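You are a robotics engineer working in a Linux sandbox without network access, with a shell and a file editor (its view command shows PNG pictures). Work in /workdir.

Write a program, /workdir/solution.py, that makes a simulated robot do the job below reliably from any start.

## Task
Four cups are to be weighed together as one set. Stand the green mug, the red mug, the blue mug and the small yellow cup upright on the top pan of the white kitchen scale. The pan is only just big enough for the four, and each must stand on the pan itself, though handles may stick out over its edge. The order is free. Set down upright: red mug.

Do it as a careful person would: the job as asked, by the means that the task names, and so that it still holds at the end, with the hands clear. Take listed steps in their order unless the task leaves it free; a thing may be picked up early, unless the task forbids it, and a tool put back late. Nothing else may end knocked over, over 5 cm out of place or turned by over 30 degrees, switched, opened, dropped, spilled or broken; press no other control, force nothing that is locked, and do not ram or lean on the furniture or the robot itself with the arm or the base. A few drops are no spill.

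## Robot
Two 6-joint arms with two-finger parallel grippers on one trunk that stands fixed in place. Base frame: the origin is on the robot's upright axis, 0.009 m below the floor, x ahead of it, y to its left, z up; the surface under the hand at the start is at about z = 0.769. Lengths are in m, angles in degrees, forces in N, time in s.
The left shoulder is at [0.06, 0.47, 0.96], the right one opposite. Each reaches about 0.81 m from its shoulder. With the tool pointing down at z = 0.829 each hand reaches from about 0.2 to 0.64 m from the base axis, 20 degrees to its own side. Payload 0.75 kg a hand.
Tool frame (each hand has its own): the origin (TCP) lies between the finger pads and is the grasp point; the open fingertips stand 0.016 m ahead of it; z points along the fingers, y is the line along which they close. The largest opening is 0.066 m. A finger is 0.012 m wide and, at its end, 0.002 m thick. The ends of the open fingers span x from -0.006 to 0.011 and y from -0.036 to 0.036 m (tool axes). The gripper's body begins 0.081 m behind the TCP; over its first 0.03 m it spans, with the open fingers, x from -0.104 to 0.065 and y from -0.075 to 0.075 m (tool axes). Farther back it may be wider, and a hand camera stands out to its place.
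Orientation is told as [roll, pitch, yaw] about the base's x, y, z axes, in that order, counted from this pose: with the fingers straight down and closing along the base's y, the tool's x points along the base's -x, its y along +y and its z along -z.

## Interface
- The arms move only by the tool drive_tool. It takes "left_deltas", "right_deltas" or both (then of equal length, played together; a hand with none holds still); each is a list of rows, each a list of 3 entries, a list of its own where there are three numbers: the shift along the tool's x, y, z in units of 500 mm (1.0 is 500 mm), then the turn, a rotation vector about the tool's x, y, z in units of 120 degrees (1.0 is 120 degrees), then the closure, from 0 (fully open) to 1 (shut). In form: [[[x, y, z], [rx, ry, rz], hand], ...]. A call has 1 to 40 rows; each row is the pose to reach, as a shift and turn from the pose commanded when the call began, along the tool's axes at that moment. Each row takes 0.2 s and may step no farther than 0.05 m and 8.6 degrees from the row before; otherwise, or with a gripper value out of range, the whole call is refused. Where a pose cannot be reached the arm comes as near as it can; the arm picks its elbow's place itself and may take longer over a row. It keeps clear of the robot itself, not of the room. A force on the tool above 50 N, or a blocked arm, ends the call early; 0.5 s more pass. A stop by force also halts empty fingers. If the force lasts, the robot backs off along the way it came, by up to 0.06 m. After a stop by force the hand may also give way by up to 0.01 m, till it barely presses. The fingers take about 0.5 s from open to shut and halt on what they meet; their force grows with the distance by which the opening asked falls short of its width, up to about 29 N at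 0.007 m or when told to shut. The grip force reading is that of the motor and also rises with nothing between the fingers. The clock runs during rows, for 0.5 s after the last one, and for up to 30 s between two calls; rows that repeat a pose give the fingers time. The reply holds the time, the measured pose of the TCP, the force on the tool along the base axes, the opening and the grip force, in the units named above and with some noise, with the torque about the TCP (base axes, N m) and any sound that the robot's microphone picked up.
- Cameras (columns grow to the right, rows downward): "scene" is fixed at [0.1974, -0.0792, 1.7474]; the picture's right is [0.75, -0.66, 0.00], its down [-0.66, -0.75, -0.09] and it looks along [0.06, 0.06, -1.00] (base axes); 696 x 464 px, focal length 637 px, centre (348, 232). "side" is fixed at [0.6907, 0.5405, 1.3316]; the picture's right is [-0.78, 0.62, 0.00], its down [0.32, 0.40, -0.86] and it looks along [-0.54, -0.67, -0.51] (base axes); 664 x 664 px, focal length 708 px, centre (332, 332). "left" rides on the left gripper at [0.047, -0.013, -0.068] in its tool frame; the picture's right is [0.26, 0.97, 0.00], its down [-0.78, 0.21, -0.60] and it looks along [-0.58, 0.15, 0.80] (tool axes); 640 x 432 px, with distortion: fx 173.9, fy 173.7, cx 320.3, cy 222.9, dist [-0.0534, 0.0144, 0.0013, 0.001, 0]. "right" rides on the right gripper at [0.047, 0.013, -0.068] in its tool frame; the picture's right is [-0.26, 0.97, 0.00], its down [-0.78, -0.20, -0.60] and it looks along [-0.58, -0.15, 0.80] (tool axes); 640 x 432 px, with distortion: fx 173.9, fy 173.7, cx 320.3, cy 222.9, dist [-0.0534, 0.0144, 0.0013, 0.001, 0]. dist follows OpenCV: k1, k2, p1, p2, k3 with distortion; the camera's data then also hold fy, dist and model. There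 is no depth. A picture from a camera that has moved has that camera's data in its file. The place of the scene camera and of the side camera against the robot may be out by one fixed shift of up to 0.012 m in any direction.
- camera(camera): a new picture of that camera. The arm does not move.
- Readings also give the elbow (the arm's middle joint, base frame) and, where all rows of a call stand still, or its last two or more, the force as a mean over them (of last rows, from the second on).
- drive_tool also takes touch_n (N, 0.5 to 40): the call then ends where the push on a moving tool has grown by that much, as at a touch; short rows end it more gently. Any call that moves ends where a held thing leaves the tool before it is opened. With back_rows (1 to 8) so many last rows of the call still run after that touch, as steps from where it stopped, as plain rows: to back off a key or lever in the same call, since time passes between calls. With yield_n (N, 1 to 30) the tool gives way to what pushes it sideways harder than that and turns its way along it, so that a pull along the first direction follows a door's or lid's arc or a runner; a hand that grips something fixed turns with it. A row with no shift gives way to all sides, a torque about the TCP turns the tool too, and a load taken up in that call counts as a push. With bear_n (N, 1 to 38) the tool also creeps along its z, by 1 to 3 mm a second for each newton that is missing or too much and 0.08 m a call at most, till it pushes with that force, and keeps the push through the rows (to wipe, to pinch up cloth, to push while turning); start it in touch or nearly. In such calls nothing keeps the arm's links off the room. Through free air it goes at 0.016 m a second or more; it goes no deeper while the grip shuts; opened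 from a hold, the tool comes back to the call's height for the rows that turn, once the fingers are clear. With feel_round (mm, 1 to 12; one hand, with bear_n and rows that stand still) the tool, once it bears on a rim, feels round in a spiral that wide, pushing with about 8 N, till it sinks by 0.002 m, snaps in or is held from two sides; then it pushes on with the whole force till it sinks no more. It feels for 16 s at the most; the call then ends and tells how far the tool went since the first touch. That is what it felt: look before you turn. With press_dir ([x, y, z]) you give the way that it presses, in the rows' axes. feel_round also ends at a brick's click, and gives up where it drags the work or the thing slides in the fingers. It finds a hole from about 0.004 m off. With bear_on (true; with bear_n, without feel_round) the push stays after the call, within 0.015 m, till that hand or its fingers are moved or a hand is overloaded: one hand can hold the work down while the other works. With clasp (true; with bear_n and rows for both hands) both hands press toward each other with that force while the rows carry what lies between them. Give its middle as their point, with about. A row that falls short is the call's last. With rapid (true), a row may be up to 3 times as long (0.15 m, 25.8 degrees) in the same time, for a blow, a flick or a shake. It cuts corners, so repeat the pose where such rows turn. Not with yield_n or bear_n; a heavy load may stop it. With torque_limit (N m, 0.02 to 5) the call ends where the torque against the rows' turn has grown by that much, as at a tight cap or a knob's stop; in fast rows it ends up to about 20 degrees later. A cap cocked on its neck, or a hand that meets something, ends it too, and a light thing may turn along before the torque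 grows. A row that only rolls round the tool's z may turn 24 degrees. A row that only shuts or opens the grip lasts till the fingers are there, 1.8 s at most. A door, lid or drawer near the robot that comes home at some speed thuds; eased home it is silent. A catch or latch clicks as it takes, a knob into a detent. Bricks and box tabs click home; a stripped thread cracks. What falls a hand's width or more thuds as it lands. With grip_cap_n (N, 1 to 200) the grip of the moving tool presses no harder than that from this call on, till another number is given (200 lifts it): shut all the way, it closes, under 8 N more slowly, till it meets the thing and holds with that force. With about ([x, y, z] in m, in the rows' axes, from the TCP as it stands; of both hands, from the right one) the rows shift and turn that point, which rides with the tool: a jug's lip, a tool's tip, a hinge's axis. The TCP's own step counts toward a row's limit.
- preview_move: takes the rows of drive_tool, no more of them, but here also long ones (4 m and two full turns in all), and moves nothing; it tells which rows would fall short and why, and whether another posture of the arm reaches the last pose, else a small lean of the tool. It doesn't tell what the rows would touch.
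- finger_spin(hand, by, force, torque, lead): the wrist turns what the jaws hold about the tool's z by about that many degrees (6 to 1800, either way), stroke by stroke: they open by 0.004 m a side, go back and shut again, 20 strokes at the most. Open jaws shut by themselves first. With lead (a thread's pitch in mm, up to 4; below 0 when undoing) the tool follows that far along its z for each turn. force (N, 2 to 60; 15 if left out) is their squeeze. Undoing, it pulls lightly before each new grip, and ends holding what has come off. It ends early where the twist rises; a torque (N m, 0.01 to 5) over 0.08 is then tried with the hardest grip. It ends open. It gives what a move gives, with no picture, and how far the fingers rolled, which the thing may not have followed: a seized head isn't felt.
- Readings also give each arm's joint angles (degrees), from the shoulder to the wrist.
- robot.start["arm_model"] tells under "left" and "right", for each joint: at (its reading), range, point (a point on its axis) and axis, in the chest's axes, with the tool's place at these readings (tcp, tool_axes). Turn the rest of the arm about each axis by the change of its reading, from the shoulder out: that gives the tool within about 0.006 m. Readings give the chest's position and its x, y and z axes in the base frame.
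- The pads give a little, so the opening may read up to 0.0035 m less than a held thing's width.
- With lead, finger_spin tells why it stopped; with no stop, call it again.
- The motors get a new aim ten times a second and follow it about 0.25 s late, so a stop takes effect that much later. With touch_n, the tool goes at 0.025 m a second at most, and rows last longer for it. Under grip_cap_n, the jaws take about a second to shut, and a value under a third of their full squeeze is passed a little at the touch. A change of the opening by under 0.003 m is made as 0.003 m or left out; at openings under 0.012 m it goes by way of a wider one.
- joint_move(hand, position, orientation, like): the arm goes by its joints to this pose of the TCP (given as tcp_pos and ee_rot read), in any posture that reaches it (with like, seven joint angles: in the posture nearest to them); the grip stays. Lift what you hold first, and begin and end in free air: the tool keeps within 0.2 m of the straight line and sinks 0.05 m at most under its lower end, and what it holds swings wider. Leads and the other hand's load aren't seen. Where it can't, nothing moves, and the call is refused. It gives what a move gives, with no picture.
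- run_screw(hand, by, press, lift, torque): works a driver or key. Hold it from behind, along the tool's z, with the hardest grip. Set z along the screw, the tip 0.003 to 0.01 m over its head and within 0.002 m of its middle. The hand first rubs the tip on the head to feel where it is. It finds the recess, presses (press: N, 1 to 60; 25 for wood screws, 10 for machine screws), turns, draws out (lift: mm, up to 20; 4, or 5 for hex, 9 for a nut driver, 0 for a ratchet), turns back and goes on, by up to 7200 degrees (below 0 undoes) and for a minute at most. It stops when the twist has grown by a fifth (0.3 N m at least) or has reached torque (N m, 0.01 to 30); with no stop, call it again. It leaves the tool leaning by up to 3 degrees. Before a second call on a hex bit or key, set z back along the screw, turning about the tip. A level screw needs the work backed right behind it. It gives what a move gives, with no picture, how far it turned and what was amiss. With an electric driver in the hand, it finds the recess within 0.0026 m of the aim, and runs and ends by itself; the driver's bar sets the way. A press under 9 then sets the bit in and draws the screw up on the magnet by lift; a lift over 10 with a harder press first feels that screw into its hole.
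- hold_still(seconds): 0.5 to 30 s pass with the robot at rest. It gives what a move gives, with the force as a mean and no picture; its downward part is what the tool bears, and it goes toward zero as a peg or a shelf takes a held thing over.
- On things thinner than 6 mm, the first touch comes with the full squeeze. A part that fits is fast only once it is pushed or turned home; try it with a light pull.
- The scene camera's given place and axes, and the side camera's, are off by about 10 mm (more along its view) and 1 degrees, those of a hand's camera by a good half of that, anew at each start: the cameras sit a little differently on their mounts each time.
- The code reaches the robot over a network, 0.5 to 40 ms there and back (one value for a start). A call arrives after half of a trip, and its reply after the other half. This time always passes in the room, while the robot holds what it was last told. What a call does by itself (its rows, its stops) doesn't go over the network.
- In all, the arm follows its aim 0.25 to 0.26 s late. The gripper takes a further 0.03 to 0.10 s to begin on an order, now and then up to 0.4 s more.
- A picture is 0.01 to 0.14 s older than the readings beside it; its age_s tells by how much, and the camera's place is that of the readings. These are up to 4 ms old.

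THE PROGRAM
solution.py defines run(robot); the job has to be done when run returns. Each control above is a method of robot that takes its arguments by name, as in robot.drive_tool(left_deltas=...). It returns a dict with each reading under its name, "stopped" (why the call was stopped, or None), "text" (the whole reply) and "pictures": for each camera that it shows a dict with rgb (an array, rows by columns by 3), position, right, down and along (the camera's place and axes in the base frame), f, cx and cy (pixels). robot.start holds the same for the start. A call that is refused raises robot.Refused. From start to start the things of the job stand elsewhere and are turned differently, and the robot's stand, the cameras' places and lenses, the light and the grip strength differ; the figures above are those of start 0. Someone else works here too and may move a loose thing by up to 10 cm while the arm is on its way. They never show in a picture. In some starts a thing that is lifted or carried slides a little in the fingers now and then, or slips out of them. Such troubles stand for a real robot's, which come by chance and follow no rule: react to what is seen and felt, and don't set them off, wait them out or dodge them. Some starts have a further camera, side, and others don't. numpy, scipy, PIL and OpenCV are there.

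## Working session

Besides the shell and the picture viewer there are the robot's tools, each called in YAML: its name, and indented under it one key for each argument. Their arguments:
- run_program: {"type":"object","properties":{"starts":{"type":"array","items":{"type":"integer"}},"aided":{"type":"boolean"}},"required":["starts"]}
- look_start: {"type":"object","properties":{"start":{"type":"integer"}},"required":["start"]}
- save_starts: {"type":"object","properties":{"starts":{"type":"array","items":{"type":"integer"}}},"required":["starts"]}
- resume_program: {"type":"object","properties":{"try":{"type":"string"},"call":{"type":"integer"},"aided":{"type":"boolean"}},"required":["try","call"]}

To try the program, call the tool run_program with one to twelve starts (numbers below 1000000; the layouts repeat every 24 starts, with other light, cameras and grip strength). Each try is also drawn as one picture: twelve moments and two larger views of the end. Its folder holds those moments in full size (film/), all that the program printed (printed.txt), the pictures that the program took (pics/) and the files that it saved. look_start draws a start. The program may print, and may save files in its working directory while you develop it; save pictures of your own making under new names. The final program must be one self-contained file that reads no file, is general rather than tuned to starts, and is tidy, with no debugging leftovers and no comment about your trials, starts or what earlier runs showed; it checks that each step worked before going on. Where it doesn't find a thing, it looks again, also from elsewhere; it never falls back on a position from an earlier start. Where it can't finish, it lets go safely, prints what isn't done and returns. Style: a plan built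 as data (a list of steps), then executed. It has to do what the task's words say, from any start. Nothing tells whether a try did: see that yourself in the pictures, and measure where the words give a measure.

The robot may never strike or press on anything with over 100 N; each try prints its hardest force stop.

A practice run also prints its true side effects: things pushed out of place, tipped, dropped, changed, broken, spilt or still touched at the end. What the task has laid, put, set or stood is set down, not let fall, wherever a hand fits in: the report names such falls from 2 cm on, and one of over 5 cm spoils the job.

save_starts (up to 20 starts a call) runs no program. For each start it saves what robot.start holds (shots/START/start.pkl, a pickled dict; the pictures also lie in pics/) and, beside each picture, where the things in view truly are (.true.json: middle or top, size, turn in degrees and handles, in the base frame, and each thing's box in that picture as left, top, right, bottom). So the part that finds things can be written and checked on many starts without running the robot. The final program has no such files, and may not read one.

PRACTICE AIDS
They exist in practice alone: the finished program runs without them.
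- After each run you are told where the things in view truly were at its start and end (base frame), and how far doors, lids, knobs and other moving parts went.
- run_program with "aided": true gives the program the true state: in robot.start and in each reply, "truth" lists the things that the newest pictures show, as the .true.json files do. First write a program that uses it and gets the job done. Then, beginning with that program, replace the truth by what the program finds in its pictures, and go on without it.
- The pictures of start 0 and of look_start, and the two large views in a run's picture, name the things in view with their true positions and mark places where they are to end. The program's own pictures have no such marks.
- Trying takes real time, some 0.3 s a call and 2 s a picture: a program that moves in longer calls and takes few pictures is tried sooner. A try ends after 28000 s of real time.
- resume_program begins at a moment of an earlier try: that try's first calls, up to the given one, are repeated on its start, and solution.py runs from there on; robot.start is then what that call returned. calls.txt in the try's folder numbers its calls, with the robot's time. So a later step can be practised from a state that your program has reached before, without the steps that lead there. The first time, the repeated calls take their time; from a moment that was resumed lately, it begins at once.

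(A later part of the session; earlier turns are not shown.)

```bash
cd /workdir && cat src/10_geom.py src/20_kin.py src/30_shapes.py
```

```text
import itertools
from dataclasses import dataclass, replace

import cv2
import numpy as np

DEG = np.pi / 180
HANDS = ("left", "right")


class Trouble(Exception):
    """A step did not work out; the message says why."""


# ----------------------------------------------------------------------------------------------
# Geometry
# ----------------------------------------------------------------------------------------------

def rot_x(a):
    c, s = np.cos(a), np.sin(a)
    return np.array([[1, 0, 0], [0, c, -s], [0, s, c]])


def rot_y(a):
    c, s = np.cos(a), np.sin(a)
    return np.array([[c, 0, s], [0, 1, 0], [-s, 0, c]])


def rot_z(a):
    c, s = np.cos(a), np.sin(a)
    return np.array([[c, -s, 0], [s, c, 0], [0, 0, 1]])


def rot_of(vector):
    return cv2.Rodrigues(np.array(vector, float))[0]


def vector_of(rot):
    """Rotation vector of a rotation matrix."""
    skew = np.array([rot[2, 1] - rot[1, 2], rot[0, 2] - rot[2, 0], rot[1, 0] - rot[0, 1]]) / 2
    sine, cosine = np.linalg.norm(skew), (np.trace(rot) - 1) / 2
    if cosine < -0.9:
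        return cv2.Rodrigues(np.array(rot, float))[0].ravel()
    return skew * np.arctan2(sine, cosine) / max(sine, 1e-12)


def frame(rot=np.eye(3), at=(0, 0, 0)):
    pose = np.eye(4)
    pose[:3, :3], pose[:3, 3] = rot, at
    return pose


def flat_frame(x, y, z, yaw):
    return frame(rot_z(yaw), (x, y, z))


def nudge(six):
    """Pose made of a shift and a rotation vector."""
    return frame(rot_of(six[3:]), six[:3])


def inverse(pose):
    return frame(pose[:3, :3].T, -pose[:3, :3].T @ pose[:3, 3])


def apply(pose, points):
    return np.asarray(points) @ pose[:3, :3].T + pose[:3, 3]


def raised(pose, dz):
    return frame(at=(0, 0, dz)) @ pose


def level_distance(a, b):
    return np.linalg.norm((a - b)[:2, 3])


def blend(a, b, share):
    turn = vector_of(b[:3, :3] @ a[:3, :3].T)
    return frame(rot_of(share * turn) @ a[:3, :3], a[:3, 3] + share * (b[:3, 3] - a[:3, 3]))


def yaw_of(pose):
    return np.arctan2(pose[1, 0] - pose[0, 1], pose[0, 0] + pose[1, 1])


def tilt_of(pose):
    return np.arccos(np.clip(pose[2, 2], -1, 1))


def wrap(angle):
    return (angle + np.pi) % (2 * np.pi) - np.pi


def unit(v):
    return v / np.maximum(np.linalg.norm(v, axis=-1, keepdims=True), 1e-12)


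def box_gap(box, points):
    """How far points lie outside a box that is given by two corners; below zero they are in it."""
    out = np.maximum(box[0] - points, points - box[1])
    return np.linalg.norm(np.maximum(out, 0), axis=-1) + np.minimum(out.max(-1), 0)


def spokes(angles):
    """Level unit vectors at these azimuths."""
    return np.stack([np.cos(angles), np.sin(angles), np.zeros_like(angles)], -1)


def around(count):
    return np.arange(count) * 2 * np.pi / count


UP = np.array([0.0, 0.0, 1.0])
FINGERS_DOWN = np.diag([-1.0, 1.0, -1.0])

# ----------------------------------------------------------------------------------------------
# The arms. Joints are counted as [swing, shoulder, elbow, roll, wrist, spin], alike for both.
# ----------------------------------------------------------------------------------------------

SHOULDER = {"left": np.array([0.06, 0.47, 0.96]), "right": np.array([0.06, -0.47, 0.96])}
UPPER_ARM, UPPER_ARM_BEND = np.hypot(0.3, 0.06), np.arctan2(0.06, 0.3)
FOREARM, HAND_LENGTH = 0.3, 0.2
JOINT_LOW = np.array([-170, -95, 22, -80, 15, -168]) * DEG
JOINT_HIGH = np.array([170, 66, 160, 80, 121, 168]) * DEG
FULL_OPENING = 0.066


def tool_pose(hand, q):
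    rot = rot_z(q[0]) @ rot_y(q[1] + UPPER_ARM_BEND)
    at = SHOULDER[hand] + UPPER_ARM * rot[:, 2]
    rot = rot @ rot_y(q[2] - UPPER_ARM_BEND)
    at = at + FOREARM * rot[:, 2]
    rot = rot @ rot_z(q[3]) @ rot_y(q[4]) @ rot_z(q[5])
    return frame(rot, at + HAND_LENGTH * rot[:, 2])


def joints_for(hand, pose, least_bend=0.0):
    """Joint angles for a tool pose or a stack of them. Out of reach, the arm stretches toward it."""
    wrist = pose[..., :3, 3] - HAND_LENGTH * pose[..., :3, 2] - SHOULDER[hand]
    swing = np.arctan2(wrist[..., 1], wrist[..., 0])
    out = np.hypot(wrist[..., 0], wrist[..., 1])
    span = (wrist ** 2).sum(-1) - UPPER_ARM ** 2 - FOREARM ** 2
    bend = np.arccos(np.clip(span / (2 * UPPER_ARM * FOREARM), -1, np.cos(least_bend)))
    upper = np.arctan2(out, wrist[..., 2]) - np.arctan2(FOREARM * np.sin(bend), UPPER_ARM + FOREARM * np.cos(bend))
    ahead, aside = spokes(swing), spokes(swing + np.pi / 2)
    sine, cosine = np.sin(upper + bend)[..., None], np.cos(upper + bend)[..., None]
    rot = np.stack([cosine * ahead - sine * UP, aside, sine * ahead + cosine * UP], -2) @ pose[..., :3, :3]
    return np.stack([swing, upper - UPPER_ARM_BEND, bend + UPPER_ARM_BEND,
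                     np.arctan2(rot[..., 1, 2], rot[..., 0, 2]), np.arccos(np.clip(rot[..., 2, 2], -1, 1)),
                     np.arctan2(rot[..., 2, 1], -rot[..., 2, 0])], -1)


def joint_room(q):
    """Least distance of any joint from its limits; below zero the pose is out of reach."""
    return np.minimum(q - JOINT_LOW, JOINT_HIGH - q).min(-1)


def read_pose(reply, hand):
    roll, pitch, yaw = np.array(reply[hand + "_ee_rot"]) * DEG
    return frame(rot_z(yaw) @ rot_y(pitch) @ rot_x(roll) @ FINGERS_DOWN, reply[hand + "_tcp_pos"])

# ----------------------------------------------------------------------------------------------
# The shapes of the things and of the hand, each in its own frame
# ----------------------------------------------------------------------------------------------

@dataclass(frozen=True)
class CupShape:
    height: float
    top_radius: float
    base_radius: float      # of the outer wall, carried on down to the ground
    foot_rounding: float
    wall: float
    lip_level: float        # of the middle of the rounded lip
    is_mug: bool            # mugs have a handle and are white inside
    grip_depth: float       # of the grasp point under the rim
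    grip_force: float       # at most
    best_lean: float        # of the hand, so that its camera sees the wall

    def radius_at(self, z):
        return self.base_radius + (self.top_radius - self.base_radius) * z / self.height

    @property
    def taper(self):
        return np.arctan2(self.top_radius - self.base_radius, self.height)


MUG = CupShape(0.095, 0.040, 0.0375, 0.0055, 0.004, 0.0937, True, 0.022, 200, 15 * DEG)
SMALL_CUP = CupShape(0.050, 0.037, 0.0283, 0.005, 0.0015, 0.0495, False, 0.008, 10, 22 * DEG)
CUPS = {"green": MUG, "red": MUG, "blue": MUG, "yellow": SMALL_CUP}
MUGS = {name for name, shape in CUPS.items() if shape.is_mug}
GLAZE_EDGE = (0.0383, 0.0958)       # radius and height of the circle where a mug's white meets its colour
HANDLE = np.array([[0.037 + 0.035 * np.sin(a), 0, 0.054 + 0.029 * np.cos(a)] for a in np.linspace(0.15, 3.0, 11)])
HANDLE_RADIUS = 0.0065
MIRROR_VIEW = 0.22                  # sine of the angle under which a glossy wall mirrors the table and shows no colour

TABLE_HEIGHT = 0.761                # nominal; the cameras find the true one
MAT_HALF, MAT_CORNER, MAT_TOP = np.array([0.225, 0.300]), 0.012, 0.003
GRID_HALF, GRID_PITCH = np.array([0.200, 0.275]), 0.010
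PLATE_HALF, PLATE_CORNER, PLATE_TOP, PLATE_THICKNESS = np.array([0.0847, 0.1097]), 0.0205, 0.021, 0.0044
PAN_MIDDLE = np.array([0.0, 0.018])     # the pan is the plate less its display end
TARE_BUTTON = np.array([0.055, -0.086])
TRUNK = np.array([[-0.23, -0.61, 0.775], [0.19, 0.61, 0.845]])      # the slab that bears the shoulders

# A finger along the tool's z: its edges in x, and its thickness outward from the pad.
FINGER_Z = [-0.100, -0.058, -0.046, -0.038, 0.000, 0.016]
FINGER_X_LOW = [-0.028, -0.028, -0.025, -0.022, -0.011, -0.005]
FINGER_X_HIGH = [0.022, 0.023, 0.023, 0.018, 0.009, 0.005]
FINGER_THICK = [0.025, 0.025, 0.023, 0.020, 0.007, 0.002]
# Two straight edges of a finger that its hand's camera sees against the room.
FINGER_EDGES = np.array([[[-0.0034, 0.0003, 0.012], [-0.0242, 0.006, -0.048]],
                         [[0.0074, 0.0022, 0.012], [0.0165, 0.019, -0.030]]])


@dataclass
class Contour:
    """Points on an edge of a thing, with the edge's direction and the side that is outside."""
    points: np.ndarray
    along: np.ndarray
    outward: np.ndarray
    kind: str               # the colour map that drops from inside to outside

    def part(self, keep):
        return Contour(self.points[keep], self.along[keep], self.outward[keep], self.kind)


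def rounded_rectangle(half, corner, spacing):
    """Points on the outline, and the outward normals there."""
    points, normals = [], []
    for k, signs in enumerate([(1, 1, 0), (-1, 1, 0), (-1, -1, 0), (1, -1, 0)]):
        middle = np.append(half - corner, 0) * signs
        arc = spokes(k * np.pi / 2 + np.arange(0, np.pi / 2, spacing / corner))
        run = np.arange(0, 2 * (half[k % 2] - corner), spacing)[:, None]
        side = spokes(np.array([(k + 1) * np.pi / 2]))
        points += [middle + corner * arc, middle + corner * side + run * np.cross(UP, side)]
        normals += [arc, side + 0 * run]
    return np.vstack(points), np.vstack(normals)


PLATE_OUTLINE = rounded_rectangle(PLATE_HALF, PLATE_CORNER, 0.003)
MAT_OUTLINE = rounded_rectangle(MAT_HALF, MAT_CORNER, 0.008)


def slab_contour(outline, top, thickness, eye, kind):
    points, normals = outline
    facing = ((eye - points) * normals).sum(1) > 0
    return Contour(points + np.outer(top - thickness * facing, UP), np.cross(UP, normals), normals, kind)


def grid_contour():
    """The lines printed on the mat, one point between each two crossings."""
    points, along = [], []
    for axis in (0, 1):
        lines = [np.arange(-h, h + 1e-6, GRID_PITCH) for h in GRID_HALF]
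        lines[axis] = lines[axis][:-1] + GRID_PITCH / 2
        points.append(np.array([(x, y, MAT_TOP) for x in lines[0] for y in lines[1]]))
        along.append(np.tile(np.eye(3)[axis], (len(points[-1]), 1)))
    return Contour(np.vstack(points), np.vstack(along), np.cross(np.vstack(along), UP), "grid")


GRID = grid_contour()


def ring_contour(radial, radius, height, rounding, eye, kind):
    """The outer outline of a ring with a round section, at these azimuths."""
    core, tangent = radius * radial + height * UP, np.cross(UP, radial)
    out = unit(np.cross(tangent, core - eye))
    out *= np.sign((out * radial).sum(1))[:, None]
    return Contour(core + rounding * out, tangent, out, kind)


def cup_contours(name, eye):
    """The outline of a cup as seen from the eye, and a mug's white rim."""
    shape, radial = CUPS[name], spokes(around(90))
    normal = radial * np.cos(shape.taper) - UP * np.sin(shape.taper)
    frontal = (unit(eye - shape.radius_at(shape.height / 2) * radial - shape.height / 2 * UP) * normal).sum(1)
    mirrors = frontal.max() < MIRROR_VIEW and np.linalg.norm(eye - shape.height * UP) < 0.2
    facing = (frontal > 0) & (not mirrors)
    lip = ring_contour(radial, shape.top_radius - shape.wall / 2, shape.lip_level, shape.wall / 2, eye, name)
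    contours = [ring_contour(radial[facing], shape.radius_at(shape.foot_rounding) - shape.foot_rounding,
                             shape.foot_rounding, shape.foot_rounding, eye, name)]
    lip_shows = ~facing
    if shape.is_mug:
        glaze = ring_contour(radial, *GLAZE_EDGE, 0.0, eye, "white")
        lip_shows &= ((lip.points - glaze.points) * lip.outward).sum(1) > 0.011 * np.linalg.norm(lip.points - eye, axis=1)
        contours.append(glaze)
    contours.append(lip.part(lip_shows))
    grazing = shape.radius_at(eye[2]) / max(np.hypot(*eye[:2]), 1e-9)
    if grazing < 0.97 and not mirrors:
        z = np.arange(shape.foot_rounding + 0.002, shape.height - 0.003, 0.004)[:, None]
        for side in (-1, 1):
            out = spokes(np.arctan2(eye[1], eye[0]) + side * np.arccos(grazing))
            contours.append(Contour(shape.radius_at(z) * out + z * UP, UP + np.tan(shape.taper) * out + 0 * z,
                                    out + 0 * z, name))
    return contours


def finger_contours(opening):
    contours, shares = [], np.linspace(0, 1, 20)[:, None]
    for side, ((start, end), x_out) in itertools.product((-1, 1), zip(FINGER_EDGES, (-1, 1))):
        mirror = np.array([1, side, 1])
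        points = (start + shares * (end - start) + [0, opening / 2, 0]) * mirror
        contours.append(Contour(points, unit(end - start) * mirror + 0 * shares,
                                np.array([x_out, x_out, 0]) * mirror + 0 * shares, "dark"))
    return contours


def behind_body(shape, eye, points, margin):
    """Which points a cup's body hides from the eye."""
    ray = points - eye
    climb = np.where(np.abs(ray[:, 2]) < 1e-9, 1e-9, ray[:, 2])
    ends = np.sort([(0 - eye[2]) / climb, (shape.height + margin - eye[2]) / climb], 0)
    first, last = np.maximum(ends[0], 0), np.minimum(ends[1], 1)
    nearest = np.clip(-(ray[:, :2] @ eye[:2]) / np.maximum((ray[:, :2] ** 2).sum(1), 1e-12), first, last)
    hidden = np.zeros(len(points), bool)
    for share in (first, nearest, last):
        at = eye + share[:, None] * ray
        hidden |= np.hypot(at[:, 0], at[:, 1]) < shape.radius_at(at[:, 2]) + margin
    return hidden & (first < last)


def behind_handle(eye, points, margin, reach=1.0):
    """Which points the handle hides; with reach over 1, also those that have it close behind them."""
    ray, to_bar = points - eye, HANDLE - eye
    shares = np.clip(ray @ to_bar.T / (ray ** 2).sum(1)[:, None], 0, reach)
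    gaps = np.linalg.norm(shares[..., None] * ray[:, None] - to_bar, axis=-1)
    return gaps.min(1) < HANDLE_RADIUS + margin


def crossings(eye, points, level):
    """Where the lines of sight down to these points pass this level."""
    share = np.clip((level - eye[2]) / np.minimum(points[:, 2] - eye[2], -1e-9), 0, 1)
    return eye + share[:, None] * (points - eye)


def behind_plate(eye, points, margin):
    covered = (np.abs(crossings(eye, points, PLATE_TOP)[:, :2]) < PLATE_HALF + margin).all(1)
    return (points[:, 2] < PLATE_TOP - 0.01) & (covered | (np.abs(points[:, :2]) < PLATE_HALF).all(1))


def behind_trunk(eye, points):
    return box_gap(TRUNK[:, :2], crossings(eye, points, TRUNK[1, 2])[:, :2]) < -0.005


def behind_fingers(opening, eye, points, margin):
    ray = points - eye
    length = np.linalg.norm(ray, axis=1, keepdims=True)
    depth = np.minimum(np.arange(0.02, 0.125, 0.003), length)
    x, y, z = np.moveaxis(eye + (depth / length)[..., None] * ray[:, None], -1, 0)
    out = np.abs(y) - opening / 2
    return ((z < FINGER_Z[-1] + margin) & (out > -margin) & (out < np.interp(z, FINGER_Z, FINGER_THICK) + margin)
            & (x > np.interp(z, FINGER_Z, FINGER_X_LOW) - margin)
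            & (x < np.interp(z, FINGER_Z, FINGER_X_HIGH) + margin)).any(1)
```

```bash
cd /workdir && cat src/40_view.py src/50_world.py
```

```text
# ----------------------------------------------------------------------------------------------
# Pictures
# ----------------------------------------------------------------------------------------------

# The drop of a colour map across an edge that leaves no doubt.
CLEAR_DROP = {"red": 0.3, "green": 0.15, "blue": 0.17, "yellow": 0.18, "mat": 0.25, "white": 0.45, "dark": 0.5}
# An edge's quality: over the first it shows the right colour; over the second it only helps a fit and proves nothing.
CLEAR_EDGE, FAINT_EDGE = 0.25, 0.1


def white_balanced(rgb):
    """The picture less the colour cast that its nearly grey parts show."""
    levels = np.log(cv2.GaussianBlur(rgb, (0, 0), 1.5)[::3, ::3].reshape(-1, 3) + 14)
    grey = levels[(np.ptp(levels, axis=1) < 0.2) & (levels.min(1) > np.log(70)) & (levels.max(1) < np.log(260))]
    return rgb * np.exp(np.median(grey[:, 1:2] - grey, 0)) if len(grey) > 100 else rgb


def colour_maps(rgb):
    """How much each colour shows. They rest on ratios of the channels, so light and shade matter little.
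    A mug's edge mirrors the table and is only tinged with its colour, so the mugs' maps go on below zero."""
    r, g, b = np.moveaxis(np.log(cv2.GaussianBlur(white_balanced(rgb), (0, 0), 0.7) + 14), -1, 0)
    high, low = np.maximum(np.maximum(r, g), b), np.minimum(np.minimum(r, g), b)
    return {"red": np.maximum(r - g - 0.7 * np.maximum(g - b, 0) - 0.08, -0.1),
            "green": np.maximum(np.minimum(g - r + 0.5 * np.minimum(g - b, 0.4), g - b - 0.15 * (g - r)) - 0.03, -0.1),
            "blue": np.maximum(b - g - 0.5 * np.maximum(r - g, 0), -0.15),
            "yellow": np.maximum(g - b - np.maximum(0.5 * (r - g), 1.5 * (g - r)), 0),
            "mat": np.maximum(g - r - 1.3 * np.abs(g - b - 0.03), 0),
            "white": 2 * low - high, "dark": -high}


def camera_pose(picture):
    u, _, v = np.linalg.svd(np.array([picture["right"], picture["down"], picture["along"]]).T)
    return frame(u @ v, picture["position"])


class View:
    """A picture with its lens, its camera's place as told, and maps of how much each colour shows."""

    def __init__(self, camera, picture, opening=FULL_OPENING):
        self.camera, self.opening = camera, opening
        self.told_pose = camera_pose(picture)
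        self.focal = np.array([picture["f"], picture.get("fy", picture["f"])])
        self.centre = np.array([picture["cx"], picture["cy"]]) - 0.5
        self.lens = picture.get("dist", np.zeros(5))
        self.rgb = np.asarray(picture["rgb"], np.float32)
        self.size = np.array(self.rgb.shape[1::-1])
        self.maps = colour_maps(self.rgb)

    def pixels(self, points):
        """Where points, given in the camera's frame, fall in the picture."""
        depth = np.maximum(points[..., 2], 1e-3)
        x, y = np.clip(points[..., 0] / depth, -4, 4), np.clip(points[..., 1] / depth, -4, 4)
        k1, k2, p1, p2, k3 = self.lens
        r2 = x * x + y * y
        bulge = 1 + r2 * (k1 + r2 * (k2 + r2 * k3))
        return np.stack([x * bulge + 2 * p1 * x * y + p2 * (r2 + 2 * x * x),
                         y * bulge + 2 * p2 * x * y + p1 * (r2 + 2 * y * y)], -1) * self.focal + self.centre

    def holds(self, pixels, border=4):
        return ((pixels > border) & (pixels < self.size - 1 - border)).all(-1)

    @staticmethod
    def sample(image, pixels):
        """The image's values at a two-dimensional array of pixels."""
        return cv2.remap(image, pixels.astype(np.float32), None, cv2.INTER_LINEAR, borderMode=cv2.BORDER_REPLICATE)

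    def profiles(self, image, pixels, normals, offsets, width):
        """The image across each edge point, averaged over a short stretch of the edge."""
        lines = pixels[:, None] + offsets[:, None] * normals[:, None]
        sideways = (normals[:, ::-1] * (1, -1) * np.reshape(width, (-1, 1)))[:, None]
        return sum(self.sample(image, lines + k * sideways) for k in (-1, -0.5, 0, 0.5, 1)) / 5

    def find_edges(self, kind, pixels, normals, reach, cell):
        """Along each normal, within its reach, the offset of the best edge of this kind and its quality (0 to 1)."""
        steps = int(2 * reach.max()) + 8
        offsets = np.arange(-steps, steps + 1) / 2
        if kind == "grid":
            colour = self.profiles(self.rgb, pixels, normals, offsets, 0.3 * cell).mean(2)
            mat = self.profiles(self.maps["mat"], pixels, normals, offsets, 0.3 * cell)
            colour = np.log(cv2.GaussianBlur(colour, (5, 1), 1.0) + 15)
            sharp = colour - (np.roll(colour, 5, 1) + np.roll(colour, -5, 1)) / 2
            quality = np.clip(sharp / 0.1, 0, 1) * (np.minimum(np.roll(mat, 5, 1), np.roll(mat, -5, 1)) > 0.15)
        else:
            colour = self.profiles(self.rgb, pixels, normals, offsets, 1.5)
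            level = self.profiles(self.maps[kind], pixels, normals, offsets, 1.5)
            sharp = np.linalg.norm(np.roll(colour, 2, 1) - np.roll(colour, -2, 1), axis=2)
            inside = np.max([np.roll(level, k, 1) for k in (2, 4, 6)], 0)
            outside = np.minimum(np.roll(level, -4, 1), np.roll(level, -2, 1))
            least = CLEAR_EDGE * (kind in CUPS) * (reach[:, None] < 5)
            quality = np.clip((inside - outside) / CLEAR_DROP[kind], least, 1) * sharp / (sharp + 12)
        before, after = np.roll(sharp, 1, 1), np.roll(sharp, -1, 1)
        quality = quality * ((sharp >= before) & (sharp > after) & (np.abs(offsets) <= reach[:, None]))
        at = np.arange(len(pixels)), np.argmax(quality * (1 - 0.3 * (offsets / reach[:, None]) ** 2), 1)
        bend = np.minimum(before[at] - 2 * sharp[at] + after[at], -1e-6)
        return offsets[at[1]] + np.clip((before[at] - after[at]) / bend, -1, 1) / 4, quality[at]

# ----------------------------------------------------------------------------------------------
# What is known: one Gaussian belief over the places of the things and the errors of the robot's
# joints and cameras. Each picture refines it by laying the things' outlines on its edges.
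# ----------------------------------------------------------------------------------------------

SCENE_CAMERA_DOUBT = [0.012] * 3 + [1.0 * DEG] * 3
MOUNT_DOUBT = [0.004, 0.004, 0.010] + [0.6 * DEG] * 3
JOINT_DOUBT = np.array([1.5, 1.5, 1.5, 2.5, 2.5, 2.5]) * DEG
JOINT_PLAY = np.array([0.5, 0.3, 0.3, 0.8, 0.8, 1.0]) * DEG
NUDGE_DOUBT = [0.008, 0.008, 3 * DEG]
GRIP_DOUBT = np.array([0.0015, 0.001, 0.0015, 1.5 * DEG, 2 * DEG, 1.5 * DEG])       # how a cup settles in the fingers
TWIST_DOUBT = 8 * DEG   # how far the closing fingers turn a cup round the grasp point
SLIDE_DOUBT = np.array([0.006, 0.002, 0.012, 8 * DEG, 10 * DEG, 8 * DEG])
THINGS = ("scale", "mat", *CUPS)
EDGE_NOISE = 1.2        # pixels; generous, as neighbouring points err alike
SHAPE_ERROR = 0.0004    # how far a true edge may lie from that of the shape
# Rounds of a fit: the share of the prior doubt still searched, the least reach in pixels, whether the grid counts.
FIT_ROUNDS = ((1, 6, False), (0.6, 6, False), (0.3, 5, False), (0.1, 4, False), (0, 3, False), (0, 3, True), (0, 3, True))
BLOCKS = {"table": 1, "mat": 3, "scale": 3, **{name: 3 for name in CUPS}, "held": 6, "scene": 6, "bloom": 1,
          **{hand + part: 6 for hand in HANDS for part in (" joints", " mount")}}
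SPAN = {name: slice(end - size, end) for (name, size), end in zip(BLOCKS.items(), np.cumsum(list(BLOCKS.values())))}


@dataclass
class Hold:
    """A cup in a hand, and its pose in the tool's frame as the grasp was meant."""
    cup: str
    hand: str
    pose: np.ndarray


@dataclass
class Support:
    """How many points of a thing's outline a picture should show, and how many of them lie on an edge."""
    expected: int = 0
    matched: int = 0

    @property
    def share(self):
        return self.matched / max(self.expected, 1)

    @property
    def confirms(self):
        return self.matched >= max(25, 0.45 * self.expected)

    @property
    def contradicts(self):
        return self.expected >= 15 and self.matched < 0.45 * self.expected


class World:
    def __init__(self, start):
        size = sum(BLOCKS.values())
        self.state, self.spread = np.zeros(size), np.eye(size) * 1e-12
        self.found = set()
        self.missing = set()        # things that the latest picture did not show where it should have
        self.handle_unseen = set()  # mugs whose handle has not shown since they were found
        self.hold = None
        self.ground = {name: 0.0 for name in CUPS}      # height over the table of what each cup stands on
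        self.told_mount, self.read_joints = {}, {}
        self.reset("table", [TABLE_HEIGHT], 0.012)
        self.reset("scene", 0, SCENE_CAMERA_DOUBT)
        for hand in HANDS:
            self.reset(hand + " joints", 0, JOINT_DOUBT)
            self.reset(hand + " mount", 0, MOUNT_DOUBT)
            self.told_mount[hand] = inverse(read_pose(start, hand)) @ camera_pose(start["pictures"][hand])
            self.read_joints[hand] = joints_for(hand, read_pose(start, hand))

    def __getitem__(self, name):
        return self.state[SPAN[name]]

    def save(self):
        return self.state.copy(), self.spread.copy(), set(self.found), dict(self.ground)

    def restore(self, saved):
        self.state, self.spread, self.found, self.ground = (part.copy() for part in saved)

    def reset(self, name, value, doubt):
        self.state[SPAN[name]] = value
        self.spread[SPAN[name], :] = self.spread[:, SPAN[name]] = 0
        self.loosen(name, doubt)

    def loosen(self, name, doubt):
        self.spread[SPAN[name], SPAN[name]] += np.eye(BLOCKS[name]) * np.square(doubt)

    def let_time_pass(self):
        """Between two pictures anything may have shifted a hair."""
        for name in self.found:
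            self.loosen(name, [0.0003, 0.0003, 0.1 * DEG] if name in CUPS else [0.0001, 0.0001, 0.02 * DEG])
        self.loosen("scene", 0.01 * np.array(SCENE_CAMERA_DOUBT))
        for hand in HANDS:
            self.loosen(hand + " mount", 0.03 * np.array(MOUNT_DOUBT))
            self.loosen(hand + " joints", 0.1 * JOINT_PLAY)
        if self.hold:
            self.loosen("held", (0.6 if CUPS[self.hold.cup].is_mug else 0.3) * GRIP_DOUBT)

    def holds(self, name):
        return self.hold is not None and self.hold.cup == name

    def take_hold(self, cup, hand):
        self.hold = Hold(cup, hand, inverse(self.tool(hand)) @ self.pose(cup))
        self.reset("held", 0, GRIP_DOUBT)
        twist = np.append(np.zeros(3), TWIST_DOUBT * UP @ self.tool(hand)[:3, :3])
        self.spread[SPAN["held"], SPAN["held"]] += np.outer(twist, twist)

    def let_go(self, doubt):
        cup, pose = self.hold.cup, self.pose(self.hold.cup)
        self.hold, self.ground[cup] = None, self.ground_at(pose[:2, 3])
        self.reset(cup, [*pose[:2, 3], yaw_of(pose)], [doubt, doubt, 3 * DEG])

    def arm_moved(self, hand, joints):
        """Takes a new reading; play and sag make the joints' errors drift with the way gone."""
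        way = np.abs(joints - self.read_joints[hand])
        self.loosen(hand + " joints", np.hypot(np.minimum(way, JOINT_PLAY), 0.01 * way))
        self.read_joints[hand] = joints

    # Poses, by the belief or by a trial state

    def tool(self, hand, state=None):
        state = self.state if state is None else state
        return tool_pose(hand, self.read_joints[hand] + state[SPAN[hand + " joints"]])

    def pose(self, name, state=None):
        """Pose of a thing or a hand. The mat's and the scale's frames lie on the table, a cup's in its base."""
        state = self.state if state is None else state
        if name in HANDS:
            return self.tool(name, state)
        if self.holds(name):
            return self.tool(self.hold.hand, state) @ nudge(state[SPAN["held"]]) @ self.hold.pose
        x, y, yaw = state[SPAN[name]]
        return flat_frame(x, y, state[SPAN["table"]][0] + self.ground.get(name, 0), yaw)

    def mount(self, hand, state=None):
        """Pose of a hand's camera in the tool's frame."""
        state = self.state if state is None else state
        return self.told_mount[hand] @ nudge(state[SPAN[hand + " mount"]])

    def eye(self, view, state=None):
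        """True pose of the view's camera."""
        state = self.state if state is None else state
        if view.camera in HANDS:
            return self.tool(view.camera, state) @ self.mount(view.camera, state)
        return view.told_pose @ nudge(state[SPAN["scene"]])

    def ground_at(self, xy):
        for name, half, top in (("scale", PLATE_HALF, PLATE_TOP), ("mat", MAT_HALF + 0.02, MAT_TOP)):
            if name in self.found and (np.abs(apply(inverse(self.pose(name)), [*xy, 0])[:2]) < half).all():
                return top
        return 0.0

    # Laying outlines on a picture

    def hidden(self, view, points, owner=None, margin=0.003):
        """Which points (base frame) the cups, the scale, the trunk or the fingers hide from the view's camera."""
        eye = self.eye(view)[:3, 3]
        hidden = behind_trunk(eye, points)
        for name in self.found - {"mat"} | {view.camera} & set(HANDS):
            back = inverse(self.pose(name))
            own_eye, own_points = apply(back, eye), apply(back, points)
            if name in HANDS:
                hidden |= behind_fingers(view.opening, own_eye, own_points, margin)
            elif name == "scale":
                hidden |= behind_plate(own_eye, own_points, margin)
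            else:
                if name != owner:
                    hidden |= behind_body(CUPS[name], own_eye, own_points, margin)
                if CUPS[name].is_mug:
                    hidden |= behind_handle(own_eye, own_points, margin, 1.6 if name == owner else 1.0)
        return hidden

    def outlines(self, view, names, with_grid):
        """The contours that the view should show, as pairs of a thing's name and a contour."""
        camera = self.eye(view)
        for name in sorted(names):
            pose = self.pose(name)
            eye = apply(inverse(pose), camera[:3, 3])
            if name == "scale":
                contours = [slab_contour(PLATE_OUTLINE, PLATE_TOP, PLATE_THICKNESS, eye, "white")]
            elif name == "mat":
                contours = [slab_contour(MAT_OUTLINE, MAT_TOP, MAT_TOP, eye, "mat")] + [GRID] * with_grid
            else:
                contours = cup_contours(name, eye)
            for contour in contours:
                keep = np.flatnonzero(view.holds(view.pixels(apply(inverse(camera) @ pose, contour.points))))
                if contour is GRID:
                    keep = keep[np.argsort(np.linalg.norm(contour.points[keep] - eye, axis=1))[:1800:3]]
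                keep = keep[~self.hidden(view, apply(pose, contour.points[keep]), name)]
                if len(keep):
                    yield name, contour.part(keep)
        if view.camera in HANDS and view.opening > 0.05:
            for contour in finger_contours(view.opening):
                yield view.camera, contour

    def seen_poses(self, view, state):
        back = inverse(self.eye(view, state))
        return {name: back @ self.pose(name, state) for name in self.found | {view.camera} & set(HANDS)}

    def match(self, view, names, spread, least_reach, with_grid):
        """Finds the edges near the outlines. Gives, per point, the offset in pixels, how that depends on
        the state, the edge's quality, the reach searched, the shape's error in pixels and the thing's name."""
        poses = self.seen_poses(view, self.state)
        trials = [self.seen_poses(view, self.state + 1e-6 * step) for step in np.eye(len(self.state))]
        slopes = {name: np.array([trial[name] - pose for trial in trials]) / 1e-6 for name, pose in poses.items()}
        rows = []
        for name, contour in self.outlines(view, names, with_grid):
            pose = poses[name]
            points = apply(pose, contour.points)
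            pixels = view.pixels(points)
            lens = np.stack([view.pixels(points + 1e-6 * axis) - pixels for axis in np.eye(3)], -1) / 1e-6
            along, outward = (np.einsum("nij,nj->ni", lens, v @ pose[:3, :3].T) for v in (contour.along, contour.outward))
            normals = unit(along[:, ::-1] * (1, -1))
            across = (normals * outward).sum(1)
            normals *= np.where(across < 0, -1, 1)[:, None]
            pull = np.einsum("ni,nij->nj", normals, lens)
            slope = np.einsum("ni,kij,nj->nk", pull, slopes[name][:, :3], np.c_[contour.points, np.ones(len(pull))],
                              optimize=True)
            slope[:, SPAN["bloom"]] = {"white": 1, "dark": -1}.get(contour.kind, 0)
            slack = SHAPE_ERROR * np.linalg.norm(pull, axis=1) * (name in CUPS)
            reach = np.clip(3 * np.sqrt(((slope @ spread) * slope).sum(1)), np.hypot(least_reach, slack), 40)
            pixels = pixels + normals * (slope[:, SPAN["bloom"]] * self["bloom"])
            keep = view.holds(pixels)
            if contour.kind == "grid":
                reach = np.minimum(reach, 0.4 * GRID_PITCH * np.abs(across))
                keep &= GRID_PITCH * np.abs(across) > 6
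            if keep.any():
                cell = GRID_PITCH * np.linalg.norm(along[keep], axis=1)
                offset, quality = view.find_edges(contour.kind, pixels[keep], normals[keep], reach[keep], cell)
                rows.append((offset, slope[keep], quality, reach[keep], slack[keep], np.full(keep.sum(), name)))
                self.debug.append((name, contour.kind, pixels[keep], normals[keep], offset, quality))  #DBG
        return [np.concatenate(part) for part in zip(*rows)]

    def refine(self, view, names, first_step=0):
        """Updates the belief by the outlines of these things. Gives the support of each in the picture."""
        self.reset("bloom", 0, 0.4)
        prior, stiffness = self.state, np.linalg.inv(self.spread)
        self.state, spread = prior + first_step, 0 * self.spread
        for share, least_reach, with_grid in FIT_ROUNDS:
            self.debug = []  #DBG
            matches = self.match(view, names, share ** 2 * self.spread + spread, least_reach, with_grid)
            if not matches:
                self.state = prior
                return {}
            offset, slope, quality, reach, slack, owners = matches
            step = np.zeros_like(prior)
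            for tolerance in (0.7, 0.5, 0.35, 0.25, 0.2, 0.2):
                miss = offset - slope @ step
                weight = (quality > FAINT_EDGE) * quality / (1 + (miss / (tolerance * reach + 0.2 + 0.2 * slack)) ** 2) ** 2
                weight /= EDGE_NOISE ** 2 + (0.1 * reach) ** 2 + (0.5 * slack) ** 2
                information = stiffness + slope.T @ (weight[:, None] * slope)
                step = np.linalg.solve(information, slope.T @ (weight * offset) + stiffness @ (prior - self.state))
            self.state = self.state + step
            spread = np.linalg.inv(information)
        self.spread = (spread + spread.T) / 2
        on_edge = np.abs(offset - slope @ step) < np.hypot(1.6, slack)
        matched = on_edge & (quality > CLEAR_EDGE)
        counts = matched | ~(on_edge & (quality > FAINT_EDGE))
        return {name: Support(int(counts[owners == name].sum()), int(matched[owners == name].sum()))
                for name in set(owners.tolist())}
```

```bash
cd /workdir && cat src/60_find.py src/70_arm.py
```

```text
# ----------------------------------------------------------------------------------------------
# Finding things whose place is not known, or no longer
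# ----------------------------------------------------------------------------------------------

SURE_FIND = {"mat": 0.25, "scale": 0.45, **{name: 0.5 for name in CUPS}}     # least score of a find
CLEAR_HANDLE = 0.35                                                          # least score of a handle
SEARCH_RADIUS = 0.6                                                          # around the point looked at
# How many points of its outline, and what share of those in view, have to fit before a thing gets a new place.
PROOF = {"mat": (40, 0.55), "scale": (80, 0.8), **{name: (40, 0.62) for name in CUPS}}


class Overhead:
    """A colour map of a view, redrawn as seen from straight above for things at one height."""

    def __init__(self, world, view, kind, height, cell):
        self.cell, self.clear_drop = cell, min(CLEAR_DROP[kind], 0.25)
        camera = world.eye(view)
        self.eye = camera[:3, 3] - height * UP
        radius = np.clip(0.1 + 1.5 * self.eye[2], 0.1, SEARCH_RADIUS)
        self.corner = camera[:2, 3] + self.eye[2] / max(-camera[2, 2], 0.7) * camera[:2, 2] - radius
        steps = np.arange(0, 2 * radius, cell)
        self.places = self.corner + np.stack(np.meshgrid(steps, steps), -1)
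        pixels = view.pixels(apply(inverse(camera), np.dstack([self.places, np.full(self.places.shape[:2], height)])))
        self.image = np.where(view.holds(pixels, 1), view.sample(view.maps[kind], pixels), np.float32(np.nan))

    def level(self, points):
        return View.sample(self.image, (points - self.corner) / self.cell) / self.clear_drop

    def drop(self, inside, outside):
        """How clearly (0 to 1) the map drops from these points to those."""
        return np.nan_to_num(np.clip(self.level(inside) - self.level(outside), 0, 1))


def peaks(scores, count):
    """Indices of the highest local maxima of an array."""
    tops = np.argwhere(scores >= cv2.dilate(scores, np.ones((9, 9), np.uint8)))
    return [tuple(top) for top in tops[np.argsort(-scores[tuple(tops.T)])[:count]]]


def shown(world, view, kind, points):
    """How clearly (0 to 1) a colour shows at a two-dimensional array of points in the base frame."""
    pixels = view.pixels(apply(inverse(world.eye(view)), points))
    return np.clip(view.sample(view.maps[kind], pixels) / CLEAR_DROP[kind], 0, 1) * view.holds(pixels, 1)


def find_handle(world, view, name, base):
    """The azimuth of the handle of a mug that stands at this point, and how clearly (0 to 1) it shows."""
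    eye = world.eye(view)[:3, 3] - base
    yaws = around(120)
    bars = np.array([HANDLE @ rot_z(yaw).T for yaw in yaws])
    across = 0.012 * unit(np.cross(np.gradient(bars, axis=1), bars - eye))
    free = ~behind_body(MUG, eye, (eye + 3 * (bars - eye)).reshape(-1, 3), 0.003).reshape(len(yaws), -1)
    middle, left, right = (shown(world, view, name, base + bars + side * across) for side in (0, 1, -1))
    scores = ((1.5 * middle - 0.4 * (left + right) - 0.5) * free).sum(1) / np.maximum(free.sum(1), 4)
    scores = sum((3 - abs(k)) * np.roll(scores, k) for k in range(-2, 3)) / 9
    return yaws[np.argmax(scores)], max(scores.max(), 0)


def wall_colour(world, view, name, base):
    """How clearly (0 to 1) a colour shows on the side that a mug at this point turns to the camera."""
    eye = world.eye(view)[:3, 3] - base
    radial = spokes(np.arctan2(eye[1], eye[0]) + np.linspace(-1, 1, 11))
    wall = np.array([base + (MUG.radius_at(z) + 0.001) * radial + z * UP for z in (0.02, 0.05, 0.08)])
    return shown(world, view, name, wall).max(0).mean()


def find_rims(world, view, shape, kind, level):
    """The likeliest places of a round vessel that stands at this height, as pairs of score and base point."""
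    plan = Overhead(world, view, kind, level + shape.height, 0.0022)
    places = plan.places
    shrink = shape.height / (max(plan.eye[2], 0.02) + shape.height)
    to_foot, foot_radius = shrink * (plan.eye[:2] - places), (1 - shrink) * shape.base_radius
    scores = np.zeros(places.shape[:2], np.float32)
    for normal in spokes(around(20))[:, :2]:
        outline = places + (shape.top_radius - shape.wall / 2) * normal
        if kind != "white":
            foot_shows = (to_foot @ normal + foot_radius > shape.top_radius)[..., None]
            outline = np.where(foot_shows, places + to_foot + foot_radius * normal, outline)
        scores += np.max([plan.drop(outline - gap * normal, outline + 0.0028 * normal) for gap in (0.001, 0.003)], 0) / 20
    return [(scores[peak], np.append(places[peak], level)) for peak in peaks(scores, 30)]


def find_cup(world, view, name, ground):
    """The best place for a cup on ground of this height, as score and [x, y, yaw]."""
    shape, finds = CUPS[name], []
    for score, base in find_rims(world, view, shape, "white" if shape.is_mug else name, world["table"][0] + ground):
        yaw = 0.0
        if shape.is_mug:
            inside = base + 0.025 * spokes(around(12))[None] + shape.height * UP
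            score *= 1 - shown(world, view, "mat", inside).mean()
            handles = {mug: find_handle(world, view, mug, base) for mug in MUGS}
            colours = {mug: wall_colour(world, view, mug, base) + handles[mug][1] for mug in handles}
            score *= min(1, colours[name] / 0.6) * (colours[name] == max(colours.values()))
            yaw = handles[name][0]
        finds.append((score, [*base[:2], yaw]))
    return max(finds)


def find_slab(world, view, name):
    """The best place for the scale or the mat, as score and [x, y, yaw]."""
    kind, top, half, corner, gap = (("white", PLATE_TOP, PLATE_HALF, PLATE_CORNER, 0.007) if name == "scale"
                                    else ("mat", MAT_TOP, MAT_HALF, MAT_CORNER, 0.014))
    plan = Overhead(world, view, kind, world["table"][0] + top, 0.003)
    places = plan.places[::3, ::3]
    points, normals = rounded_rectangle(half, corner, half[0] / 2.5)
    finds = []
    for yaw in np.arange(0, np.pi, 3 * DEG):
        turn, scores = rot_z(yaw)[:2], 0
        for point, normal in zip(points, normals):
            inside, outside = (places + turn @ (point + side * gap * normal) for side in (-1, 1))
            scores = scores + plan.drop(inside, outside) / len(points)
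            if name == "mat":
                scores = scores - (plan.level(outside) > 0.5) / len(points)
        peak = np.unravel_index(np.argmax(scores), scores.shape)
        finds.append((scores[peak], [*places[peak], yaw]))
    return max(finds)


def face_scale(world, view):
    """Turns the scale's frame so that the tare button lies where it belongs. False if the button doesn't show."""
    rings = np.array([radius * spokes(around(12)) for radius in (0.004, 0.007, 0.015)]) + PLATE_TOP * UP
    contrasts = []
    for side in (1, -1):
        points = rings + np.append(side * TARE_BUTTON, 0)
        level = view.sample(view.maps["dark"], view.pixels(apply(inverse(world.eye(view)) @ world.pose("scale"), points)))
        contrasts.append(level[:2].mean() - np.percentile(level[2], 75))
    if contrasts[1] > contrasts[0]:
        world["scale"][2] += np.pi
    return max(contrasts) > 0.15


def search(world, view, name):
    """Looks for a thing all over the view; a good find becomes the belief, with room to be refined."""
    if name in CUPS:
        score, place = find_cup(world, view, name, 0.0)
        if world.ground_at(place[:2]) == PLATE_TOP:
            score, place = find_cup(world, view, name, PLATE_TOP)
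    else:
        score, place = find_slab(world, view, name)
    if score < SURE_FIND[name]:
        return False
    if name in CUPS:
        world.ground[name] = world.ground_at(place[:2])
    elif name in world.found:
        place[2] = world[name][2] + wrap(2 * (place[2] - world[name][2])) / 2
    world.reset(name, place, [0.015, 0.015, 3 * DEG])
    world.found.add(name)
    return True


def best_fit(world, view, names, guesses):
    """Fits these things to the view from one first guess after the other, till the fit is good. Gives their support."""
    before, fits = world.save(), []
    for guess in guesses:
        world.restore(before)
        support = world.refine(view, names, guess)
        fits.append((sum(part.matched for part in support.values()), world.save(), support))
        if all(part.share > 0.75 for name, part in support.items() if name != "mat" and part.expected > 30):
            break
    _, belief, support = max(fits, key=lambda fit: fit[0])
    world.restore(belief)
    return support


def likely_guesses(world, count=3):
    """The belief itself, and pairs of steps away from it that its doubt allows."""
    variances, axes = np.linalg.eigh(world.spread)
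    steps = np.random.default_rng(0).standard_normal((count, len(variances))) @ (axes * np.sqrt(np.abs(variances))) @ axes.T
    return [0, *steps, *-steps]


def find_mount(world, view):
    """Finds how a hand's camera sits on its mount, by the open fingers in its picture."""
    along_view = np.eye(len(world.state))[SPAN[view.camera + " mount"]][2]
    best_fit(world, view, set(), np.outer([0, -0.007, 0.007, -0.014, 0.014, -0.021, 0.021], along_view))


def proves(support, name):
    count, share = PROOF[name]
    return name in support and support[name].matched >= count and support[name].share >= share


def recover_sight(world, view, name):
    """Tries to find a thing again, first near its place and then anywhere. Leaves the belief if that fails."""
    before, known = world.save(), name in world.found
    if known:
        world.loosen(name, NUDGE_DOUBT)
        if proves(best_fit(world, view, {name}, likely_guesses(world)), name):
            return True
        world.restore(before)
    if search(world, view, name) and proves(best_fit(world, view, {name}, likely_guesses(world, 1)), name):
        if name != "scale" or known or face_scale(world, view):
            world.handle_unseen |= {name} & MUGS
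            return True
    world.restore(before)
    return False


def fit_held_cup(world, view, names):
    """Fits these things and the held cup, which has either kept its place in the fingers or slid."""
    cup, before = world.hold.cup, world.save()
    support = best_fit(world, view, names | {cup}, likely_guesses(world))
    kept = support.get(cup, Support())
    if kept.share < 0.85:
        belief = world.save()
        world.restore(before)
        world.loosen("held", SLIDE_DOUBT)
        down = np.zeros(len(world.state))
        down[SPAN["held"]][:3] = -UP @ world.tool(view.camera)[:3, :3]
        trial = best_fit(world, view, names | {cup}, [0.01 * down, 0.02 * down, *likely_guesses(world, 2)])
        if trial.get(cup, Support()).share > (1 + kept.share) / 2 and trial[cup].confirms:
            return trial
        world.restore(belief)
    return support


def fit_things(world, view, names):
    if world.hold and world.hold.hand == view.camera:
        return fit_held_cup(world, view, names)
    return best_fit(world, view, names, likely_guesses(world))


def turn_handle(world, view, name):
    """Turns a mug so that its handle lies where it shows. One that has never shown is taken to be on the far side."""
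    yaw, clarity = find_handle(world, view, name, world.pose(name)[:3, 3])
    if clarity > CLEAR_HANDLE:
        world[name][2] = yaw
        world.handle_unseen.discard(name)
    elif name in world.handle_unseen:
        x, y = world[name][:2] - world.eye(view)[:2, 3]
        world[name][2] = np.arctan2(y, x)


def take_in(world, view):
    """Updates the belief by a picture, searching for what is not where believed. Gives the things that it confirms."""
    world.let_time_pass()
    before = world.save()
    loose = [name for name in THINGS if not world.holds(name) and (name != "mat" or view.camera not in HANDS)]
    names = {name for name in world.found if not world.holds(name)}
    support = fit_things(world, view, names)
    suspects = [name for name in loose if name not in names or support.get(name, Support()).contradicts]
    if names & set(suspects):
        world.restore(before)
        support = fit_things(world, view, names - set(suspects))
    confirmed = {name for name in THINGS if support.get(name, Support()).confirms}
    confirmed |= {name for name in suspects if recover_sight(world, view, name)}
    for name in confirmed & MUGS & set(loose):
        turn_handle(world, view, name)
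    world.missing = set(suspects) - confirmed
    return confirmed

# ----------------------------------------------------------------------------------------------
# Driving an arm. Its joints stick, so each is aimed past its goal by as much as it will trail.
# ----------------------------------------------------------------------------------------------

ROW_SHIFT, ROW_TURN, ROWS_PER_CALL = 0.045, 8 * DEG, 40
QUICK, CAREFUL, GENTLE = (0.035, 7 * DEG), (0.016, 5 * DEG), (0.004, 1.5 * DEG)     # shift and turn per row
LEAST_TRAVEL = 0.03 * DEG
LEAST_BEND = 8 * DEG


def trailing(hand, joints, loaded):
    """How far each joint comes to rest from its aim: after turning up (first row), and after turning down."""
    pose = tool_pose(hand, joints)
    reach = np.linalg.norm((pose[:3, 3] - HAND_LENGTH * pose[:3, 2] - SHOULDER[hand])[:2])
    sag = 1.0 * reach * loaded
    return DEG * np.array([[-0.15, -0.6 + 1.8 * reach + sag, 0.05, -0.17, -0.2, -0.17],
                           [0.15, 5.3 * reach + sag, 0.77, 0.17, 0.2, 0.17]])


def rows_needed(a, b, pace):
    step = inverse(a) @ b
    return max(np.linalg.norm(step[:3, 3]) / pace[0], np.linalg.norm(vector_of(step[:3, :3])) / pace[1])


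def eased(count):
    """Shares of a way that start and end slowly."""
    return 0.5 - 0.5 * np.cos(np.pi * np.arange(1, count + 1) / count)


def paced(poses, pace):
    """Poses along a way through these, one for each row at this pace."""
    rows = np.cumsum([0] + [rows_needed(a, b, pace) for a, b in zip(poses, poses[1:])])
    marks = np.interp(rows[-1] * eased(2 + int(1.3 * rows[-1])), rows, range(len(rows)))
    return [blend(poses[int(mark)], poses[int(np.ceil(mark))], mark % 1) for mark in marks]


class Arm:
    def __init__(self, robot, world, hand):
        self.robot, self.world, self.hand = robot, world, hand
        self.reply = robot.start
        self.aim, self.aim_known = self.joints, False
        self.closure = 0.0
        self.trims = {loaded: np.zeros((2, 6)) for loaded in (False, True)}     # learnt additions to the trailing

    @property
    def joints(self):
        return self.world.read_joints[self.hand]

    @property
    def pose(self):
        return self.world.tool(self.hand)

    @property
    def opening(self):
        return self.reply[self.hand + "_opening"]

    @property
    def loaded(self):
        hold = self.world.hold
        return hold is not None and hold.hand == self.hand and CUPS[hold.cup].is_mug

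    def trailing(self, joints):
        return trailing(self.hand, joints, self.loaded) + self.trims[self.loaded]

    def take_reply(self, reply):
        self.reply = reply
        self.world.arm_moved(self.hand, joints_for(self.hand, read_pose(reply, self.hand)))
        why = reply["stopped"] or next((key for key in reply if "out of reach" in key), None)
        if why:
            self.aim, self.aim_known = self.joints - self.trailing(self.joints).mean(0), False
            if "now the measured one" in why:
                self.aim = self.joints
            if "left the tool" in why and self.world.hold:
                self.world.let_go(0.015)
            raise Trouble(f"the {self.hand} arm stopped: {why}")

    def send(self, aims, **options):
        """Drives through these joint aims, with rows put in where a step would be too long."""
        rows, last = [], self.aim
        for aim in aims:
            parts = 1 + int(rows_needed(tool_pose(self.hand, last), tool_pose(self.hand, aim), (ROW_SHIFT, ROW_TURN)))
            rows += list(np.linspace(last, aim, parts + 1)[1:])
            last = aim
        for first in range(0, len(rows), ROWS_PER_CALL):
            batch, back = rows[first:first + ROWS_PER_CALL], inverse(tool_pose(self.hand, self.aim))
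            steps = [back @ tool_pose(self.hand, aim) for aim in batch]
            deltas = [[(step[:3, 3] / 0.5).tolist(), (vector_of(step[:3, :3]) / (120 * DEG)).tolist(), self.closure]
                      for step in steps]
            self.aim = batch[-1]
            self.take_reply(self.robot.drive_tool(**{self.hand + "_deltas": deltas}, **options))

    def follow_joints(self, path, free=True):
        """Goes through these joint readings. In free air, what is missed at the end trims the next moves."""
        path = np.vstack([self.joints, path])
        moving = np.ptp(path, axis=0) > LEAST_TRAVEL
        falling = (np.diff(path, axis=0) < 0).astype(int)
        falling = np.vstack([falling[0], falling])
        aims = [np.where(moving, joints - self.trailing(joints)[way, range(6)], self.aim)
                for joints, way in zip(path, falling)]
        self.send(aims + aims[-1:])
        miss = self.joints - path[-1]
        if free:
            self.trims[self.loaded][falling[-1], range(6)] += moving * np.clip(0.25 * miss, -0.3 * DEG, 0.3 * DEG)
        if np.abs(miss).max() > 4 * DEG:
            self.aim, self.aim_known = self.joints - self.trailing(self.joints).mean(0), False
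            raise Trouble(f"the {self.hand} arm did not get where it was sent")

    def readings_for(self, poses):
        """The joint readings at which the tool truly has these poses."""
        return joints_for(self.hand, np.asarray(poses), LEAST_BEND) - self.world[self.hand + " joints"]

    def follow(self, poses, free=True):
        path = self.readings_for(poses)
        if np.abs(np.diff(np.vstack([self.joints, path]), axis=0)).max() > 60 * DEG:
            raise Trouble(f"the {self.hand} wrist cannot turn that far")
        self.follow_joints(path, free)

    def move(self, goal, pace, free=True):
        """Takes the tool straight to a true pose."""
        start = self.pose
        self.follow([blend(start, goal, share) for share in eased(2 + int(1.5 * rows_needed(start, goal, pace)))], free)

    def swing(self, joints):
        """Goes by the joints to other joint readings; both ends must be high over the table."""
        poses = [tool_pose(self.hand, q) for q in np.linspace(self.joints, joints, 9)]
        count = 2 + int(1.3 * sum(rows_needed(a, b, QUICK) for a, b in zip(poses, poses[1:])))
        self.follow_joints(self.joints + eased(count)[:, None] * (joints - self.joints))

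    def regain_aim(self):
        """In free air, makes sure of the pose that the rows count from."""
        if not self.aim_known:
            pose = tool_pose(self.hand, self.aim)
            rot = pose[:3, :3] @ FINGERS_DOWN
            angles = np.array([np.arctan2(rot[2, 1], rot[2, 2]), -np.arcsin(rot[2, 0]), np.arctan2(rot[1, 0], rot[0, 0])])
            self.take_reply(self.robot.joint_move(hand=self.hand, position=pose[:3, 3].tolist(),
                                                  orientation=(angles / DEG).tolist(),
                                                  like=list(self.reply[self.hand + "_joint angles"])))
            self.aim_known = True

    def set_opening(self, opening, force=200):
        self.closure = float(1 - opening / FULL_OPENING)
        self.send([self.aim] * 3, grip_cap_n=force)
```

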